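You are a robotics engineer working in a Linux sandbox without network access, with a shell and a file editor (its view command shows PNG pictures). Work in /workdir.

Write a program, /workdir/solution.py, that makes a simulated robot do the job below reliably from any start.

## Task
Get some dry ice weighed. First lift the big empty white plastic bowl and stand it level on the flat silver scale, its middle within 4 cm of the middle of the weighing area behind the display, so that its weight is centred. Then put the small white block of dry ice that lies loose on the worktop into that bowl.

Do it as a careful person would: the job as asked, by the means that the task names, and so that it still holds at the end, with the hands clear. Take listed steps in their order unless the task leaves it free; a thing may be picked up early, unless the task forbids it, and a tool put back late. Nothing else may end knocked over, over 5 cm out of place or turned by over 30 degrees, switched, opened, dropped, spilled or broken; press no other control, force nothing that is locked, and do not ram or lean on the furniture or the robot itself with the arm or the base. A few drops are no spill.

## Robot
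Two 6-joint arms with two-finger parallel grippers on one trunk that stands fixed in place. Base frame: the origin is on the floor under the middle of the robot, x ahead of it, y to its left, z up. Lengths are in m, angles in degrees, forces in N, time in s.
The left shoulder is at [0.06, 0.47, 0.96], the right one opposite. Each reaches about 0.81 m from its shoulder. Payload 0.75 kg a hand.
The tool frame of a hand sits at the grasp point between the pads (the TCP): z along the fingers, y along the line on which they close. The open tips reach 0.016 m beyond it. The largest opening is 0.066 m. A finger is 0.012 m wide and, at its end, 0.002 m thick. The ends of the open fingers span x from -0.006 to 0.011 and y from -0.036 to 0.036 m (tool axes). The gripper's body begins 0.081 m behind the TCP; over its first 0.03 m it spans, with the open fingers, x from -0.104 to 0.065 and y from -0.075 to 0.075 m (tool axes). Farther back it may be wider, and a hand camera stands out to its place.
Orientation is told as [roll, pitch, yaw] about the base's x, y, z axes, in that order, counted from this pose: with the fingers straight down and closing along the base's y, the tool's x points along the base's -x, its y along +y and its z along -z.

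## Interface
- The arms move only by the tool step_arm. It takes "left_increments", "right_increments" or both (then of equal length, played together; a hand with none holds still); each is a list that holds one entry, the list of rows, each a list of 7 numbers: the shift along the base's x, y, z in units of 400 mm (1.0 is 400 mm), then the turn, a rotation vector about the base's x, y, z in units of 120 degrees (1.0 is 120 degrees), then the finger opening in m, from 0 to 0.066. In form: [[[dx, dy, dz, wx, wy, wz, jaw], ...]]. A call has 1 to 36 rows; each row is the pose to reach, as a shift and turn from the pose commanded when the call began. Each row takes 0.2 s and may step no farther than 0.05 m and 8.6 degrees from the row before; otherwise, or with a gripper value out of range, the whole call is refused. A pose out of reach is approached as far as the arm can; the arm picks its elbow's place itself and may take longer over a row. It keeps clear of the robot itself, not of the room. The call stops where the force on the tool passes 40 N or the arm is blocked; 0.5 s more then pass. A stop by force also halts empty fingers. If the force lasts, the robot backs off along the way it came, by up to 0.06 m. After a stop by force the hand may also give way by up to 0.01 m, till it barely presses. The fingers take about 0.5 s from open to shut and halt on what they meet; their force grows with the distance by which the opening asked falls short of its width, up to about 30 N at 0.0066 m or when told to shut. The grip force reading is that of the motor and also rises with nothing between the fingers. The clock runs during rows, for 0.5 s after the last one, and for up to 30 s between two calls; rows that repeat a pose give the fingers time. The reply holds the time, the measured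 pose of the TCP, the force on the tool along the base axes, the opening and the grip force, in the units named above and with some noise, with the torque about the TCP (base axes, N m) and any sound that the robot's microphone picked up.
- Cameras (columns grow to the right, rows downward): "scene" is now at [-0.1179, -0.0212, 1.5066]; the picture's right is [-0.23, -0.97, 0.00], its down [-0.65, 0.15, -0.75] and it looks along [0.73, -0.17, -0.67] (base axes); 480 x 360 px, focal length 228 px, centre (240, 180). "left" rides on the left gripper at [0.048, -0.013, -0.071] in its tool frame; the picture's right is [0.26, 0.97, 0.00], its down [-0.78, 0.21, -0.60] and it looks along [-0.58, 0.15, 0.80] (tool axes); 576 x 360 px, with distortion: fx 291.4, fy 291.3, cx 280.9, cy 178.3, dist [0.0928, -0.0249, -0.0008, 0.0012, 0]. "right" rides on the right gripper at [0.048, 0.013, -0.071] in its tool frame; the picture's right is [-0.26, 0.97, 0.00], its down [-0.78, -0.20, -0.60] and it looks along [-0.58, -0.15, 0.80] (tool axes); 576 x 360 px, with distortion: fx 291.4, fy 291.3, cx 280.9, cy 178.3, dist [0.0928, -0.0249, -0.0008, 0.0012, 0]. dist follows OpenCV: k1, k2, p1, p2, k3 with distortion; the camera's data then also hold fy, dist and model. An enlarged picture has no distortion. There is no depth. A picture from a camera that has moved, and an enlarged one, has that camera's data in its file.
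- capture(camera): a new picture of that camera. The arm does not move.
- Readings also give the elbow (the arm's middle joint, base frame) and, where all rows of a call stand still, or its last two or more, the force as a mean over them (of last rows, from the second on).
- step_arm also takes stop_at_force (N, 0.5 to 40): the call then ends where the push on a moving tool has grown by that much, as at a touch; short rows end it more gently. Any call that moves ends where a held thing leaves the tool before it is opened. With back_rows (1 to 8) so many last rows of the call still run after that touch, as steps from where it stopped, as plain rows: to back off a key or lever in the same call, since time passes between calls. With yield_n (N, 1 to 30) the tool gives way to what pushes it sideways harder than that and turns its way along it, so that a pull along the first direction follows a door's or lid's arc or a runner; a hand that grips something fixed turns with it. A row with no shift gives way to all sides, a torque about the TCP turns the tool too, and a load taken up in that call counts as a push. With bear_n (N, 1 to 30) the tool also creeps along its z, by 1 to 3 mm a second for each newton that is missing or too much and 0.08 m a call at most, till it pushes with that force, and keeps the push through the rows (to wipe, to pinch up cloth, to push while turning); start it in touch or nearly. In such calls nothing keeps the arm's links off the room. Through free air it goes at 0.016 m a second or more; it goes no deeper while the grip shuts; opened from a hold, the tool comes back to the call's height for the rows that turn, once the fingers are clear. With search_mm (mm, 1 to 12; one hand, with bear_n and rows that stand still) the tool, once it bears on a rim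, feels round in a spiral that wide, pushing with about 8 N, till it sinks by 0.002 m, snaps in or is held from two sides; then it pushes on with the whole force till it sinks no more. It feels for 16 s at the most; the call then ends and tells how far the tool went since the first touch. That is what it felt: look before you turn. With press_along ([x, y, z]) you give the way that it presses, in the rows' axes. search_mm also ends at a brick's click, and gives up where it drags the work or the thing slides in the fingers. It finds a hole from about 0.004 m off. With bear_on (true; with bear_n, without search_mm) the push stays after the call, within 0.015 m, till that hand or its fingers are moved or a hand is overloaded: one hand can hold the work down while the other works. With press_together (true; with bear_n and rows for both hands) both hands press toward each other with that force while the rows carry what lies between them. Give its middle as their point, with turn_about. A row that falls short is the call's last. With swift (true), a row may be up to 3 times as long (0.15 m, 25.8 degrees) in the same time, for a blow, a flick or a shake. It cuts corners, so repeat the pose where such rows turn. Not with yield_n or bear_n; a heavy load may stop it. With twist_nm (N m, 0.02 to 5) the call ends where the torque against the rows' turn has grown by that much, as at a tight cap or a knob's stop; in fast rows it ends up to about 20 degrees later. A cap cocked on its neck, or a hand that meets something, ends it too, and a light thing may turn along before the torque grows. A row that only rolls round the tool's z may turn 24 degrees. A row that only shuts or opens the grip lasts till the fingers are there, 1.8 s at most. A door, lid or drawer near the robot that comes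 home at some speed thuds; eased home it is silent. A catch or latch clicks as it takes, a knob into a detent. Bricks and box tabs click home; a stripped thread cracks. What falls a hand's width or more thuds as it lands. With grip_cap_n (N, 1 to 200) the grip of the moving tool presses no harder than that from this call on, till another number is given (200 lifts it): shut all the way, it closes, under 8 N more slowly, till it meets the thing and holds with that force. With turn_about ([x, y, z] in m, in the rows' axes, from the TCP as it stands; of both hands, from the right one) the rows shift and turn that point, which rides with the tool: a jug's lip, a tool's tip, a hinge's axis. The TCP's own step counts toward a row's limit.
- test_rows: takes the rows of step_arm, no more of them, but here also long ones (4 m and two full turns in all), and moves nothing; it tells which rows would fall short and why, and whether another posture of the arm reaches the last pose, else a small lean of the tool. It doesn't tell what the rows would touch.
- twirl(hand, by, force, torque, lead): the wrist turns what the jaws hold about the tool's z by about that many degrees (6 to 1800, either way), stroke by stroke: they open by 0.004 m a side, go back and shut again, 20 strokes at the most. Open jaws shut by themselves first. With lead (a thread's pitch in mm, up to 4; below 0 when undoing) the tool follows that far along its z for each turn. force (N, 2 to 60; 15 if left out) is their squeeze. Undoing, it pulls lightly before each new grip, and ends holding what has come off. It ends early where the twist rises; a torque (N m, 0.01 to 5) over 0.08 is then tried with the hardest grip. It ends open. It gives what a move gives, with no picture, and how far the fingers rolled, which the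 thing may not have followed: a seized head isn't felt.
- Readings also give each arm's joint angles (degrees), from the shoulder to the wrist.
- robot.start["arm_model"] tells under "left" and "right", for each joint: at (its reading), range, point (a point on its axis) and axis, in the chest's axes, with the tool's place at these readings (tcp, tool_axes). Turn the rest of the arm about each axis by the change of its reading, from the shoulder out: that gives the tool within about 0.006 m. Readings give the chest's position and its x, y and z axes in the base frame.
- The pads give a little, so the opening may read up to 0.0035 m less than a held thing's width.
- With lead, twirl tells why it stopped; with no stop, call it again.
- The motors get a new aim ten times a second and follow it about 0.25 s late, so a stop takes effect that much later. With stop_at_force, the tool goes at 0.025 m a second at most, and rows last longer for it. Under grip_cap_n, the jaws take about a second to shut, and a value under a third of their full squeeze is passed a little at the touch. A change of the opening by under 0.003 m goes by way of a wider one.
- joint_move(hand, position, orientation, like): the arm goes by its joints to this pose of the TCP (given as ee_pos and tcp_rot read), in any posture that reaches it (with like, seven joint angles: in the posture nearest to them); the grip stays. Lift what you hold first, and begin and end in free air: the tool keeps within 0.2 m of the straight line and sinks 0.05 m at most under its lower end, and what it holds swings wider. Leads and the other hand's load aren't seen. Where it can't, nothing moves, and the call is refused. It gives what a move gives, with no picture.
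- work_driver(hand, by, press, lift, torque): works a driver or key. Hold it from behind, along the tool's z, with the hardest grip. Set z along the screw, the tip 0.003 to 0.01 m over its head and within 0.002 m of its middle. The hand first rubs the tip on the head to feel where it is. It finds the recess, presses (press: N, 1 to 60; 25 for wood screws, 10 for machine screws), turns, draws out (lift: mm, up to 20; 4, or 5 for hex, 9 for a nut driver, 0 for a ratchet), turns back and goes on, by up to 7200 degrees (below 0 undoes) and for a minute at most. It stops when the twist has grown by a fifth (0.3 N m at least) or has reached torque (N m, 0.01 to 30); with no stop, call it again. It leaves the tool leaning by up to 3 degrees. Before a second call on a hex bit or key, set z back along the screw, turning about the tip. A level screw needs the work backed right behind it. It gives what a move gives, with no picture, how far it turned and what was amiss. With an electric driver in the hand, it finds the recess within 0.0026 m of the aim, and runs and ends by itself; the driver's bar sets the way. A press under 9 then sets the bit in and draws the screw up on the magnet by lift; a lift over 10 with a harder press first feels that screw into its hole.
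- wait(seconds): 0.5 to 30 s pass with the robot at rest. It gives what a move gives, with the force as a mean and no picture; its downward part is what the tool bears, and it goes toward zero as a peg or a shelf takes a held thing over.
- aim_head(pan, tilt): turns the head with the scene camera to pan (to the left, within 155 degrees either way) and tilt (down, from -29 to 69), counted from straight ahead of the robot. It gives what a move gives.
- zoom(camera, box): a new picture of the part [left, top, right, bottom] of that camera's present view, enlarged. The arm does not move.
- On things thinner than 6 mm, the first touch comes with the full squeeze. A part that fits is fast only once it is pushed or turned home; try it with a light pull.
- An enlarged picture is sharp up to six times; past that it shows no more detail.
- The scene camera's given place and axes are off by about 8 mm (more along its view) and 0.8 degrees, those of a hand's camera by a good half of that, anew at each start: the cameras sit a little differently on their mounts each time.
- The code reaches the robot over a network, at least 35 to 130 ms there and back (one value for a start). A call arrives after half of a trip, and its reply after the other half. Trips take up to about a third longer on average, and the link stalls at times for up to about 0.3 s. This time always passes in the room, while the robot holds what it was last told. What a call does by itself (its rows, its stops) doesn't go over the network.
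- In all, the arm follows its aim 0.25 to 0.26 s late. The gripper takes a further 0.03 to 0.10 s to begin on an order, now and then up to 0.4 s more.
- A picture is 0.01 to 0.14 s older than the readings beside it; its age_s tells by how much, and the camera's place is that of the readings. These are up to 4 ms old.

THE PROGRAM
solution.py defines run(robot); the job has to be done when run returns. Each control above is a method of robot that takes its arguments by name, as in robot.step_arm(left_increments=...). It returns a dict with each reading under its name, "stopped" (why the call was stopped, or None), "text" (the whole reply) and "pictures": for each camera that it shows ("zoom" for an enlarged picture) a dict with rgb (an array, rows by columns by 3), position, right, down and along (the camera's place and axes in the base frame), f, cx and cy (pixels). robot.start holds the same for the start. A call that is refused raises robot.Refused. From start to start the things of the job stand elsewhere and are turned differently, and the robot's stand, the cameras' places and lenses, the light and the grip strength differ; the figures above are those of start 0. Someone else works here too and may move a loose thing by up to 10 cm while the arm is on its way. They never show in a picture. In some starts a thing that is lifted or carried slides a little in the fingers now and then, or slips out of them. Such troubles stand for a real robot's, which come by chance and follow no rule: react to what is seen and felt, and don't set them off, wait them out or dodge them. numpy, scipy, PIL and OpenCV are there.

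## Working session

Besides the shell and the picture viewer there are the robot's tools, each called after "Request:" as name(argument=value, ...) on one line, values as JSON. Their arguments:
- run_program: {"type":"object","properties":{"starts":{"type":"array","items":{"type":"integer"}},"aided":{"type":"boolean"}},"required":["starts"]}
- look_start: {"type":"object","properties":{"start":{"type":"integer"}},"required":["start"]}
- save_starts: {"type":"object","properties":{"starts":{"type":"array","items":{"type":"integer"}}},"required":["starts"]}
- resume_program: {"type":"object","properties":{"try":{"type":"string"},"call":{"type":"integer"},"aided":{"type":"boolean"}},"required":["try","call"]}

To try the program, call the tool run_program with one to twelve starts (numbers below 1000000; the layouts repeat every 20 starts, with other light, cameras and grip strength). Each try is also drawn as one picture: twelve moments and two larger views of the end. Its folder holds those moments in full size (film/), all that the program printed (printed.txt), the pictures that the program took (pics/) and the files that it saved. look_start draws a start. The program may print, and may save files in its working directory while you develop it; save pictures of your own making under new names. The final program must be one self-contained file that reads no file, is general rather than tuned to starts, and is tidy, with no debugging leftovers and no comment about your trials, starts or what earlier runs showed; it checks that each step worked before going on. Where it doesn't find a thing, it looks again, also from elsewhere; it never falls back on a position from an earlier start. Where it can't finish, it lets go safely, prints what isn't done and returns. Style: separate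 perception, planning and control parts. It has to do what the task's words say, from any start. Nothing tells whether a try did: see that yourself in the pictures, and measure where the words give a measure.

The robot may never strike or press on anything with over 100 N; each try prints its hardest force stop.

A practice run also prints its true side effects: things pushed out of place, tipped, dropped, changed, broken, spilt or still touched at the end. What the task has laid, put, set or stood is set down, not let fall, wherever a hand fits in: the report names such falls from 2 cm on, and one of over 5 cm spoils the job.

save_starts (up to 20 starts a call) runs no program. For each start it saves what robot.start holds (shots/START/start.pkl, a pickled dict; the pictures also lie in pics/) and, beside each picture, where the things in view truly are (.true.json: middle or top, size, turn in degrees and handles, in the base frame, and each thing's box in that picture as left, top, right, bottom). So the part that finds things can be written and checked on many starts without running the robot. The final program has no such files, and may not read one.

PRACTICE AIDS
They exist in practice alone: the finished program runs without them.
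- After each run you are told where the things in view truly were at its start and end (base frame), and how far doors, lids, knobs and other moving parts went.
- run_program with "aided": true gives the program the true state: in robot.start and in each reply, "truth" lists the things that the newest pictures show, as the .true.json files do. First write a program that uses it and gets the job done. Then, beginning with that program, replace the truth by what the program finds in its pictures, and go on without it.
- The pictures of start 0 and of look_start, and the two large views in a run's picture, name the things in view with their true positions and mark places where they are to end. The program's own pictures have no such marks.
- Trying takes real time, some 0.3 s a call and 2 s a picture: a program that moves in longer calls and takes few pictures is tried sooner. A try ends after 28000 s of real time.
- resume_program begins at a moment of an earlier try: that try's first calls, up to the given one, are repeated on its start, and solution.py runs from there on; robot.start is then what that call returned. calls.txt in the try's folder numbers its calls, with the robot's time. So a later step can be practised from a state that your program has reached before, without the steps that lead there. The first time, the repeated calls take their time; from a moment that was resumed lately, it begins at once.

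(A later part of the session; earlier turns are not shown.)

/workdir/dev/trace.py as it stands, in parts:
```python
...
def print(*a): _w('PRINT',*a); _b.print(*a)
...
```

```bash
cd /workdir && sed -n 900,1420p solution.py
```

```text
    @property
    def width(self):
        return ICE_SIZE[0 if self.quarter % 2 else 1]

    @property
    def opening(self):
        return min(self.width + 0.032, FULL_OPENING)

    def grip(self, ice):
        """The hand's pose on the block, with the fingertips just over what it lies on."""
        R = (ice.R @ turn(UP, 90 * self.quarter) @ turn([0, 1, 0], self.pitch)
             @ turn([1, 0, 0], self.roll) @ FINGERS_DOWN)
        tips = np.array([[x, y * self.opening / 2, TIP_REACH] for x in (-0.005, 0.009) for y in (-1, 1)])
        p = ice.p - R @ [0.003, 0.0, 0.006]
        p[2] = ice.p[2] + TIP_GAP - (tips @ R.T)[:, 2].min()
        return Pose(p, R)

    def lookout(self, ice):
        """The pose from which the hand's camera has the block well in its picture."""
        pose = self.grip(ice).backed(ICE_STANDOFF)
        return pose.shifted(0.022 * pose.R[:, 0])


def plan_ice_pick(arms, ice, obstacles, tried=(), quarters=range(4)):
    """Choose the arm and the lean of the hand that leave the most room."""
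    best, best_worth = None, -np.inf
    for arm, quarter, pitch, roll in itertools.product(arms, quarters, range(-49, 50, 7), (0, -8, 8)):
        plan = IcePlan(arm, quarter, pitch, roll)
        grip = plan.grip(ice)
        poses = [grip.backed(distance) for distance in (0, 0.02, 0.045)] + [plan.lookout(ice)]
        spare = min(arm.spare(pose) for pose in poses)
        if spare < 0.005:
            continue
        outline = hand_outline(plan.opening)
        plan.clearance = obstacles.clearance(poses, outline)
        repeats = sum(old.arm is arm and old.quarter == quarter and abs(old.pitch - pitch) < 10 for old in tried)
        worth = (merit(spare, plan.clearance) + 0.25 * obstacles.berth(poses[-1:], outline) - 0.01 * repeats
                 - 3e-4 * abs(pitch) - 2e-3 * abs(roll) - 0.02 * (quarter % 2) - 4e-5 * abs(arm.posture(grip)[3]))
        if worth > best_worth:
            best, best_worth = plan, worth
    return best


@dataclass
class Landing:
    """The hand's poses over and at the place where it sets the block down."""
    over: Pose
    release: Pose
    yaw: float = 0.0


def plan_ice_release(pick, ice, obstacles, yaws=range(-180, 180, 20)):
    """Over the rim and onto the bowl's floor, with the block nearly level."""
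    arm, grip, bowl = pick.arm, pick.grip(ice), obstacles.bowl
    held = grip.inverse() @ ice
    upright = Pose(grip.p, turn_between(grip.z, -UP) @ grip.R)
    lean = angle_between(grip.z, -UP)
    outward = unit((bowl.p - arm.shoulder) * [1, 1, 0])
    outline = hand_outline(pick.width + RELEASE_GAP)
    corners = held.to_world([[x * ICE_SIZE[0] / 2, y * ICE_SIZE[1] / 2, 0] for x in (-1, 1) for y in (-1, 1)])
    best, best_worth = None, -np.inf
    offsets, shares_upright, extra_leans = (0.01, 0, -0.012, -0.025), (0, 0.35, 0.7), range(0, 29, 7)
    for offset, yaw, share, extra in itertools.product(offsets, yaws, shares_upright, extra_leans):
        R = turn(np.cross(outward, UP), extra) @ turn(UP, yaw) @ grip.toward(upright, share).R
        p = bowl.p + offset * outward - R @ held.p
        p[2] = bowl.p[2] + BOWL_FLOOR - (corners @ R.T)[:, 2].min()
        release = Pose(p, R)
        spare = arm.spare(release)
        if spare < 0.005:
            continue
        over = arm.leaned_into_reach(release.shifted((BOWL_HEIGHT + 0.022) * UP))
        spare = min(spare, arm.spare(over) + 0.02, arm.spare(over.toward(release, 0.5)) + 0.01)
        clearance = obstacles.clearance([over.toward(release, s) for s in (0, 0.5, 0.8, 1)], outline)
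        worth = (merit(spare, clearance) - 8e-4 * (share * lean + extra) - 0.25 * abs(offset)
                 - 1e-4 * abs(arm.posture(release)[3] - arm.posture(grip)[3]))
        if worth > best_worth:
            best, best_worth = Landing(over, release, yaw), worth
    return best


def plan_ice_parking(pick, scene):
    """The nearest place where the block is out of the bowl's way."""
    arm, ice, grip = pick.arm, scene.ice, pick.grip(scene.ice)
    goal = bowl_goal(scene.scale, scene.clutter)
    places = grid(area_round(ice.p, 0.26), 0.02).reshape(-1, 3) + WORKTOP_Z * UP
    route = np.array(bowl_route(scene.bowl.p, goal, scene.clutter))
    free = ((np.linalg.norm(places[:, None, :2] - route[:, :2], axis=2).min(axis=1) > BOWL_RADIUS + 0.12)
            & (scene.clutter.distance(places) > 0.09) & (places[:, 0] > scene.clutter.front_edge + 0.08))
    obstacles, outline = Obstacles(scene.clutter, scene.scale, scene.bowl), hand_outline(FULL_OPENING)
    for place in sorted(places[free], key=lambda place: flat_distance(place, ice.p)):
        release = grip.shifted(place - ice.p)
        over = release.shifted(0.035 * UP)
        if min(arm.spare(release), arm.spare(over)) > SPARE_REACH and obstacles.clearance([over], outline) > ROOMY:
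            return Landing(over, release)
    return None


def low_road(arm, start, end, obstacles):
    """Carry the block low, so that it can't fall far, and rise only where something is in the way."""
    outline = np.vstack([hand_outline(ICE_SIZE[0]), circle(0.02, TIP_REACH + 0.004, 8)])
    needed = min(0.02, obstacles.clearance([start], outline), obstacles.clearance([end], outline)) - 0.002
    poses, heights, z = arm.free_path([start, Pose(np.append(end.p[:2], start.p[2]), end.R)], 0.03), [], start.p[2]
    for pose in poses:
        while z < TRAVEL_Z and obstacles.clearance([pose.shifted((z - start.p[2]) * UP)], outline) < needed:
            z += 0.01
        heights.append(z)
    raised = [Pose(np.append(pose.p[:2], z), pose.R) for pose, z in zip([start] + poses, heights + [max(z, end.p[2])])]
    return [*raised, end]


def plan_lookout(arms, spot, obstacles):
    """An arm and a high pose, well beside all clutter, from which its camera sees this spot."""
    outline = hand_outline(FULL_OPENING)
    best, best_worth = None, 0.0
    for arm, yaw, lean in itertools.product(arms, range(-180, 180, 30), (0, 15, 30)):
        R = turn(np.cross(spot - arm.shoulder, UP), lean) @ turn(UP, yaw) @ FINGERS_DOWN
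        pose = Pose(spot + R @ [0.04, 0, -0.19], R)
        eye = pose.to_world([0.048, 0, -0.071])
        sight = distance_to_bowl(obstacles.bowl, np.linspace(spot + 0.01 * UP, eye, 40)).min()
        room = min(obstacles.clutter.distance(pose.to_world(outline)).min() - 0.06,
                   obstacles.clearance([pose], outline) - 0.025)
        worth = min(arm.spare(pose) - 0.01, room, 0.03) * min(sight, 0.04) * (sight > 0)
        if worth > best_worth:
            best, best_worth = (arm, pose), worth
    return best


def hiding_places(scene):
    """Where the block may lie out of the head camera's sight."""
    beside = [scene.bowl.p * [1, 1, 0] + WORKTOP_Z * UP + 0.15 * heading_vector(heading) for heading in (40, 0, -50)]
    return [scene.ice.p] * (scene.ice is not None) + beside


def is_bowl_placed(scene):
    return flat_distance(scene.bowl.p, pan_middle(scene.scale)) < 0.028 and angle_between(scene.bowl.z, UP) < LEVEL


def is_ice_in_the_way(arms, scene):
    """Would the bowl pass over the block, or leave too little room to pick it up?"""
    goal = bowl_goal(scene.scale, scene.clutter)
    now, then = (plan_ice_pick(arms, scene.ice, Obstacles(scene.clutter, scene.scale, bowl))
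                 for bowl in (scene.bowl, standing(*goal)))
    if now is None or now.clearance < 0:
        return False
    return flat_distance(goal, scene.ice.p) < BOWL_RADIUS + 0.02 or then.clearance < min(ROOMY, now.clearance - 0.003)


# =============================================================================
# Control
# =============================================================================

ROW_SHIFT, ROW_TURN, MAX_ROWS = 0.4, 120.0, 36
BRISK, CAREFUL, SLOW, CREEP = 0.035, 0.018, 0.008, 0.004    # m a row
SAG = 0.011                                                 # by which a rising arm trails its aim
EMPTY_WIDTH = 0.004
PRESSING, BEARING = 12.0, 20.0                              # N, likely and surely more than the joints' friction


class Mishap(Exception):
    """A step didn't go as planned; the job looks again and goes on from what it sees."""


class Hand:
    """Moves one hand. Its soft joints trail the aim, so it corrects by the readings."""

    def __init__(self, robot, name):
        self.robot = robot
        self.name = name
        self.arm = ArmModel(robot.start, name)
        self.correction = np.zeros(3)   # makes the readings agree with the head camera
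        self._read(robot.start)
        self.aim = self.pose
        self.jaw = FULL_OPENING
        self.refuge = None      # while it holds a thing: a pose at which that could be let go
        self.engaged = False    # whether its fingers may be round something

    @property
    def holds_something(self):
        return self.refuge is not None

    def _read(self, reply):
        angles = Rotation.from_euler("xyz", reply[f"{self.name}_tcp_rot"], degrees=True)
        self.pose = Pose(reply[f"{self.name}_ee_pos"] + self.correction, angles.as_matrix() @ FINGERS_DOWN)
        self.width = reply[f"{self.name}_width"]
        self.upward_force = reply[f"{self.name}_contact_force"][2]
        self.elbow = np.array(reply[f"{self.name}_elbow"])

    def _correct(self, shift):
        self.correction, self.arm.shoulder = self.correction + shift, self.arm.shoulder + shift
        self.pose, self.aim = self.pose.shifted(shift), self.aim.shifted(shift)
        self.refuge = self.refuge and self.refuge.shifted(shift)

    def align(self, seen, known, point=(0, 0, 0)):
        """Correct the readings, so that this point of a thing that the hand has seen is at its known place."""
        shift = known.to_world(point) - seen.to_world(point)
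        self._correct(shift)
        return seen.shifted(shift)

    def _play(self, poses, **options):
        """Send the poses as rows. Only a stop that the options ask for is no mishap."""
        for first in range(0, len(poses), MAX_ROWS):
            batch = poses[first:first + MAX_ROWS]
            rows = [[*map(float, (pose.p - self.aim.p) / ROW_SHIFT),
                     *map(float, self.aim.turn_to(pose) / ROW_TURN), self.jaw] for pose in batch]
            reply = self.robot.step_arm(**{f"{self.name}_increments": [rows]}, **options)
            self._read(reply)
            stop = reply["stopped"]
            self.aim = self.pose if stop else batch[-1]
            if self.holds_something and self.width < EMPTY_WIDTH:
                self.refuge = None
                raise Mishap(f"the {self.name} hand lost its hold")
            if stop and options:
                return
            if stop:
                raise Mishap(f"the {self.name} arm stopped: {stop}")

    def go(self, waypoints, speed=BRISK, **options):
        """Aim through the waypoints, without correcting."""
        self._play(poses_along([self.aim, *waypoints], speed, 7.5), **options)

    def fly(self, waypoints):
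        """Go through free air, where the hand may lean as its reach asks."""
        self.go(self.arm.free_path([self.aim, *waypoints], 0.03), CAREFUL)

    def travel(self, target):
        self.go(self.arm.high_road(self.aim, target))

    def nudge(self, target, speed=CAREFUL, **options):
        """Move the aim by what the hand still lacks to be at the target."""
        self.go([Pose(self.aim.p + target.p - self.pose.p, target.R @ self.pose.R.T @ self.aim.R)], speed, **options)

    def settle(self, target, tolerance=0.003, speed=CAREFUL, tries=4):
        """Nudge until the readings are at the target, or the hand bears on something."""
        for _ in range(tries):
            self.nudge(target, speed)
            if np.linalg.norm(target.p - self.pose.p) < tolerance or self.upward_force > BEARING:
                break

    def set_jaw(self, opening):
        self.jaw = float(np.clip(opening, 0, FULL_OPENING))
        self._play([self.aim] * 3)

    def grasp(self, least, most):
        if self.upward_force > PRESSING:    # Fingertips that press on something can't shut freely.
            self.go([self.aim.shifted((self.pose.p[2] + 0.004 - self.aim.p[2]) * UP)])
        self.set_jaw(0)
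        if not least < self.width < most:
            raise Mishap(f"the {self.name} hand shut to {self.width * 1000:.0f} mm, which is no good grip")
        self.refuge = self.pose

    def set_down(self, contact):
        """Lower what the hand holds until it stands; contact is where that should be."""
        self.refuge = contact
        self.settle(contact.shifted(0.012 * UP), 0.004)
        # Friction can pass for a touch. After a stop too far up, it goes on with more force, and then by distance.
        for force in (5, 11):
            self.nudge(contact.shifted(-0.035 * UP), CREEP, stop_at_force=force)
            if self.pose.p[2] < contact.p[2] + 0.006:
                return
        self.nudge(contact.shifted(-0.005 * UP), CREEP)

    def release(self, opening):
        self.refuge = None
        self.set_jaw(opening)

    def back_off(self, distance):
        """Draw the open fingers out along their length."""
        self.withdraw([self.pose.backed(share * distance) for share in (0.35, 1)])

    def withdraw(self, waypoints):
        self.engaged = False
        self.fly([pose.shifted(SAG * UP) for pose in waypoints])

    def let_go(self):
        """After a mishap: set down what is held and get the fingers clear."""
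        if self.holds_something:
            self.fly([Pose(np.append(self.refuge.p[:2], max(self.aim.p[2], self.refuge.p[2])), self.refuge.R)])
            self.set_down(self.refuge)
        if self.engaged:
            self.release(max(self.jaw, self.width + 0.025))
            self.back_off(0.06)

    def park(self):
        self._correct(-self.correction)
        self.jaw = FULL_OPENING if self.pose.p[2] > TRAVEL_Z - 0.12 else self.jaw
        if np.linalg.norm(self.aim.p - self.arm.rest.p) > 0.02:
            self.travel(self.arm.rest)


# =============================================================================
# The job
# =============================================================================

MAX_STEPS = 14
MAX_SEARCHES = 3
CAMERAS_DIFFER = 0.07   # at most, on the place of one thing


class Stuck(Exception):
    """The job can't be finished."""


class Job:
    def __init__(self, robot):
        self.robot = robot
        self.hands = {name: Hand(robot, name) for name in ("left", "right")}
        self.arms = [hand.arm for hand in self.hands.values()]
        self.eyes = Eyes(robot)
        self.scene = Scene()
        self.bowl_home = None
        self.tries = []     # each grip that was begun: the thing's place and the plan
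        self.vain_searches = 0

    def do(self):
        """Look, do the next step and look again, until the things are seen to be in place."""
        for _ in range(MAX_STEPS):
            try:
                self.clear_hands()
                if not self.eyes.survey(self.scene):
                    raise Stuck("the bowl or the scale can't be found")
                if is_bowl_placed(self.scene) and self.scene.ice_in_bowl:
                    return
                self.next_step()
            except (Mishap, self.robot.Refused) as mishap:
                print(f"Looking again, since {mishap}.")
        raise Stuck("too many steps went wrong")

    def clear_hands(self):
        for hand in self.hands.values():
            hand.let_go()
            hand.park()

    def next_step(self):
        scene = self.scene
        if self.bowl_home is None:
            self.bowl_home = scene.bowl.p
        if not is_bowl_placed(scene):
            if scene.ice_in_view and not scene.ice_in_bowl and is_ice_in_the_way(self.arms, scene):
                self.move_ice(into_bowl=False)
            else:
                self.move_bowl(onto_scale=True)
            return
        if not scene.ice_in_view:
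            self.search_for_ice()
        self.move_ice(into_bowl=True)

    def tried_on(self, thing):
        """The plans already tried on a thing where it is now."""
        return [plan for place, plan in self.tries if flat_distance(place, thing.p) < 0.012]

    @staticmethod
    def make_sure_of(name, expected, by_head, by_hand, looked_again):
        """The head camera tells even a small move; where the arm blocks it, the hand's has to do."""
        if by_hand is None:
            raise Mishap(f"the hand's camera doesn't find the {name}")
        seen, limit = (by_hand, 0.03) if by_head is None else (by_head, 0.015)
        if (flat_distance(by_hand.p, expected.p) > CAMERAS_DIFFER
                or flat_distance(seen.p, expected.p) > limit and not looked_again):
            raise Mishap(f"the {name} isn't where it was")

    @staticmethod
    def close_in(hand, grip_on, thing, look, point=(0, 0, 0)):
        """Bring the fingers round the thing, with one more look half-way."""
        hand.engaged = True
        hand.nudge(grip_on(thing).backed(0.045))
        seen = look(hand, thing, 0.01)
        if seen is None or flat_distance(seen.p, thing.p) > 0.025 or angle_between(seen.R[:, 0], thing.R[:, 0]) > 20:
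            raise Mishap("the thing in front of the fingers has moved")
        hand.settle(grip_on(hand.align(seen, thing, point)), speed=SLOW, tries=3)

    # ---- The bowl ----

    def move_bowl(self, onto_scale):
        """Stand the bowl on the scale, or else back where it was at first."""
        scene = self.scene
        goal = bowl_goal(scene.scale, scene.clutter) if onto_scale else self.bowl_home
        plan = plan_bowl(self.arms, scene, goal, self.tried_on(scene.bowl))
        if plan is None:
            raise Stuck("the bowl or its place is out of reach")
        hand = self.hands[plan.arm.name]
        held = self.take_bowl(hand, plan)
        stations = plan.stations
        while stations:
            station, *stations = stations
            held = self.carry_bowl_to(hand, held, station, 0.02 if stations else 0.006)
            if onto_scale and flat_distance(station.p, goal) > BOWL_RADIUS and self.has_scale_moved(hand, held):
                goal = bowl_goal(scene.scale, scene.clutter)
                plan = plan_bowl([hand.arm], replace(scene, bowl=station), goal, headings=[station.yaw])
                if plan is None:
                    raise Mishap("the scale has been moved out of this grip's reach")
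                stations = plan.stations[1:]
        landing = Pose(goal, plan.stations[-1].R @ turn([0, 1, 0], LANDING_TILT))
        hand.set_down(hand.arm.leaned_into_reach(landing @ held.inverse()))
        hand.release(RIM_OPENING)
        hand.back_off(RIM_STANDOFF)

    def take_bowl(self, hand, plan):
        """Grip the rim. Returns the bowl's pose in the hand."""
        bowl = Pose(self.scene.bowl.p, turn_between(UP, self.scene.bowl.z) @ plan.stations[0].R)
        looked_again = bool(self.tried_on(bowl))
        self.tries.append((bowl.p, plan))
        hand.travel(plan.grip(bowl).backed(RIM_STANDOFF))
        seen = self.eyes.bowl_from_hand(hand, bowl, 0.05)
        self.make_sure_of("bowl", bowl, self.eyes.bowl_near(hand, bowl, 0.06), seen, looked_again)
        hand.jaw = RIM_OPENING
        self.close_in(hand, plan.grip, hand.align(seen, bowl, RIM_PINCH), self.eyes.bowl_from_hand, RIM_PINCH)
        hand.grasp(0.006, 0.028)
        return hand.pose.inverse() @ bowl

    def carry_bowl_to(self, hand, held, station, tolerance):
        """Bring the bowl level to a station, by what the head camera sees of it in the hand."""
        for _ in range(3):
            hand.settle(hand.arm.leaned_into_reach(station @ held.inverse()), 0.006, tries=2)
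            hand.refuge = hand.pose.shifted(-BOWL_LIFT * UP)
            bowl = self.eyes.held_bowl(hand, hand.pose @ held)
            if bowl is None:
                raise Mishap("the bowl isn't seen in the hand")
            held = hand.pose.inverse() @ bowl
            if (flat_distance(bowl.p, station.p) < tolerance and bowl.p[2] > station.p[2] - 0.008
                    and angle_between(bowl.z, UP) < LEVEL):
                break
        return held

    def has_scale_moved(self, hand, held):
        """If so, the scene gets its new place."""
        scale = self.eyes.scale_near(hand, self.scene.scale, hand.pose @ held)
        moved = scale is not None and flat_distance(pan_middle(scale), pan_middle(self.scene.scale)) > 0.02
        if moved:
            self.scene.scale = scale
        return moved

    # ---- The dry ice ----

    def search_for_ice(self):
        """Look with a hand's camera where the head's can't see."""
        scene = self.scene
        for spot in hiding_places(scene):
            lookout = plan_lookout(self.arms, spot, Obstacles(scene.clutter, scene.scale, scene.bowl))
            if lookout is None:
                continue
            hand = self.hands[lookout[0].name]
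            hand.travel(lookout[1])
            ice = self.eyes.ice_from_hand(hand, standing(*spot), 0.14)
            bowl = ice and self.eyes.bowl_from_hand(hand, scene.bowl, 0.05)
            if bowl is not None:
                ice = ice.shifted(scene.bowl.p - bowl.p)
            hand.park()
            if ice is not None:
                scene.ice = Pose(np.append(ice.p[:2], support_height(scene.scale, ice.p)), ice.R)
                return
        self.vain_searches += 1
        raise (Stuck if self.vain_searches >= MAX_SEARCHES else Mishap)("the dry ice isn't found")

    def move_ice(self, into_bowl):
        """Put the block into the bowl, or else down where the bowl will leave room round it."""
        scene, ice = self.scene, self.scene.ice
        obstacles = Obstacles(scene.clutter, scene.scale, scene.bowl)
        plan = plan_ice_pick(self.arms, ice, obstacles, self.tried_on(ice))
        if plan is None:
            raise Stuck("the dry ice is out of reach")
        if plan.clearance < 0.002 and flat_distance(ice.p, scene.bowl.p) < BOWL_RADIUS + 0.06 and into_bowl:
            self.move_bowl(onto_scale=False)
            return
        hand = self.hands[plan.arm.name]
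        seen = self.look_at_ice(hand, plan)

        # With the readings corrected, the arm's reach is known better.
        plan = plan_ice_pick([plan.arm], ice, obstacles, quarters=[plan.quarter])
        landing = plan and (plan_ice_release(plan, ice, obstacles) if into_bowl else plan_ice_parking(plan, scene))
        if landing is None:
            raise Mishap("the dry ice, or a place for it, is out of this arm's reach")
        hand.jaw = plan.opening
        self.close_in(hand, plan.grip, seen, self.eyes.ice_from_hand)
        hand.grasp(0.013, 0.042)
        held = hand.pose.inverse() @ seen

        road = low_road(plan.arm, plan.grip(ice).backed(0.035), landing.over, obstacles)
        hand.fly([pose.shifted(SAG * UP) for pose in road])
        if into_bowl:
            self.look_at_bowl_below(hand, hand.pose @ held)
            landing = plan_ice_release(plan, ice, obstacles, landing.yaw + np.array([0, -15, 15])) or landing
            hand.nudge(landing.over)
        scene.ice = landing.release @ held
        hand.set_down(landing.release)
        hand.release(hand.width + RELEASE_GAP)
        hand.withdraw([landing.over.shifted(SAG * UP)])

    def look_at_ice(self, hand, plan):
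        """Bring the hand's camera over the block and align the hand by it."""
        scene, ice = self.scene, self.scene.ice
        looked_again = bool(self.tried_on(ice))
        self.tries.append((ice.p, plan))
        hand.travel(plan.lookout(ice))
        seen = self.eyes.ice_from_hand(hand, ice, 0.12)
        self.make_sure_of("dry ice", ice, self.eyes.ice_near(scene, ice, 0.06), seen, looked_again)
        return hand.align(seen, ice)

    def look_at_bowl_below(self, hand, carried):
        """Make sure that the bowl still stands on the scale, and align the hand by it."""
        bowl = self.scene.bowl
        by_head = self.eyes.bowl_near(hand, bowl, 0.06)
        by_hand = self.eyes.bowl_from_hand(hand, bowl, 0.04, carried) or by_head
        self.make_sure_of("bowl", bowl, by_head, by_hand, False)
        hand.align(by_hand, bowl)


def run(robot):
    job = Job(robot)
    try:
        job.do()
        print("Done: the bowl stands centred on the scale, with the dry ice in it.")
    except Stuck as stuck:
        with contextlib.suppress(Mishap, robot.Refused):
            job.clear_hands()
        placed = job.scene.bowl is not None and is_bowl_placed(job.scene)
        left = ["standing the bowl on the scale"] * (not placed) + ["putting the dry ice into the bowl"]
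        print(f"Not done, since {stuck}: {', '.join(left)}.")
```

```bash
cd /workdir && cat dev/build.sh && python - <<'E'
import glob,re
for f in sorted(glob.glob('parts/*.py')):
    s=open(f).read()
    print(f, repr(s[:12]), repr(s[-12:]))
E
```

```text
#!/bin/sh
cd /workdir
if [ "$1" = final ]; then cat parts/[1-5]0_* > solution.py; else cat parts/[1-5]0_* dev/trace.py > solution.py; fi
python -c "import solution"
parts/10_geometry.py '"""Stand the' 'turn poses\n\n'
parts/20_perception.py '\n\n# ========' 'return None\n'
parts/30_planning.py '\n# =========' 'ce - 0.003)\n'
parts/40_control.py '\n\n# ========' 'f.arm.rest)\n'
parts/50_job.py '\n\n# ========' 'n(left)}.")\n'
```

```bash
cd /workdir && python - <<'E'
s=open('parts/10_geometry.py').read().rstrip('\n')+'\n'; open('parts/10_geometry.py','w').write(s)
s='\n\n'+open('parts/30_planning.py').read().lstrip('\n'); open('parts/30_planning.py','w').write(s)
E
dev/build.sh final && python -m pyflakes solution.py 2>&1 | head; grep -n -B3 "^# Planning\|^# Perception" solution.py; cp solution.py solution_final_v5.py; md5sum solution.py
```

```text
python3.13: No module named pyflakes
156-
157-
158-# =============================================================================
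159:# Perception
--
683-
684-
685-# =============================================================================
686:# Planning
84992d4480e83b972be0f115f596c197  solution.py
```

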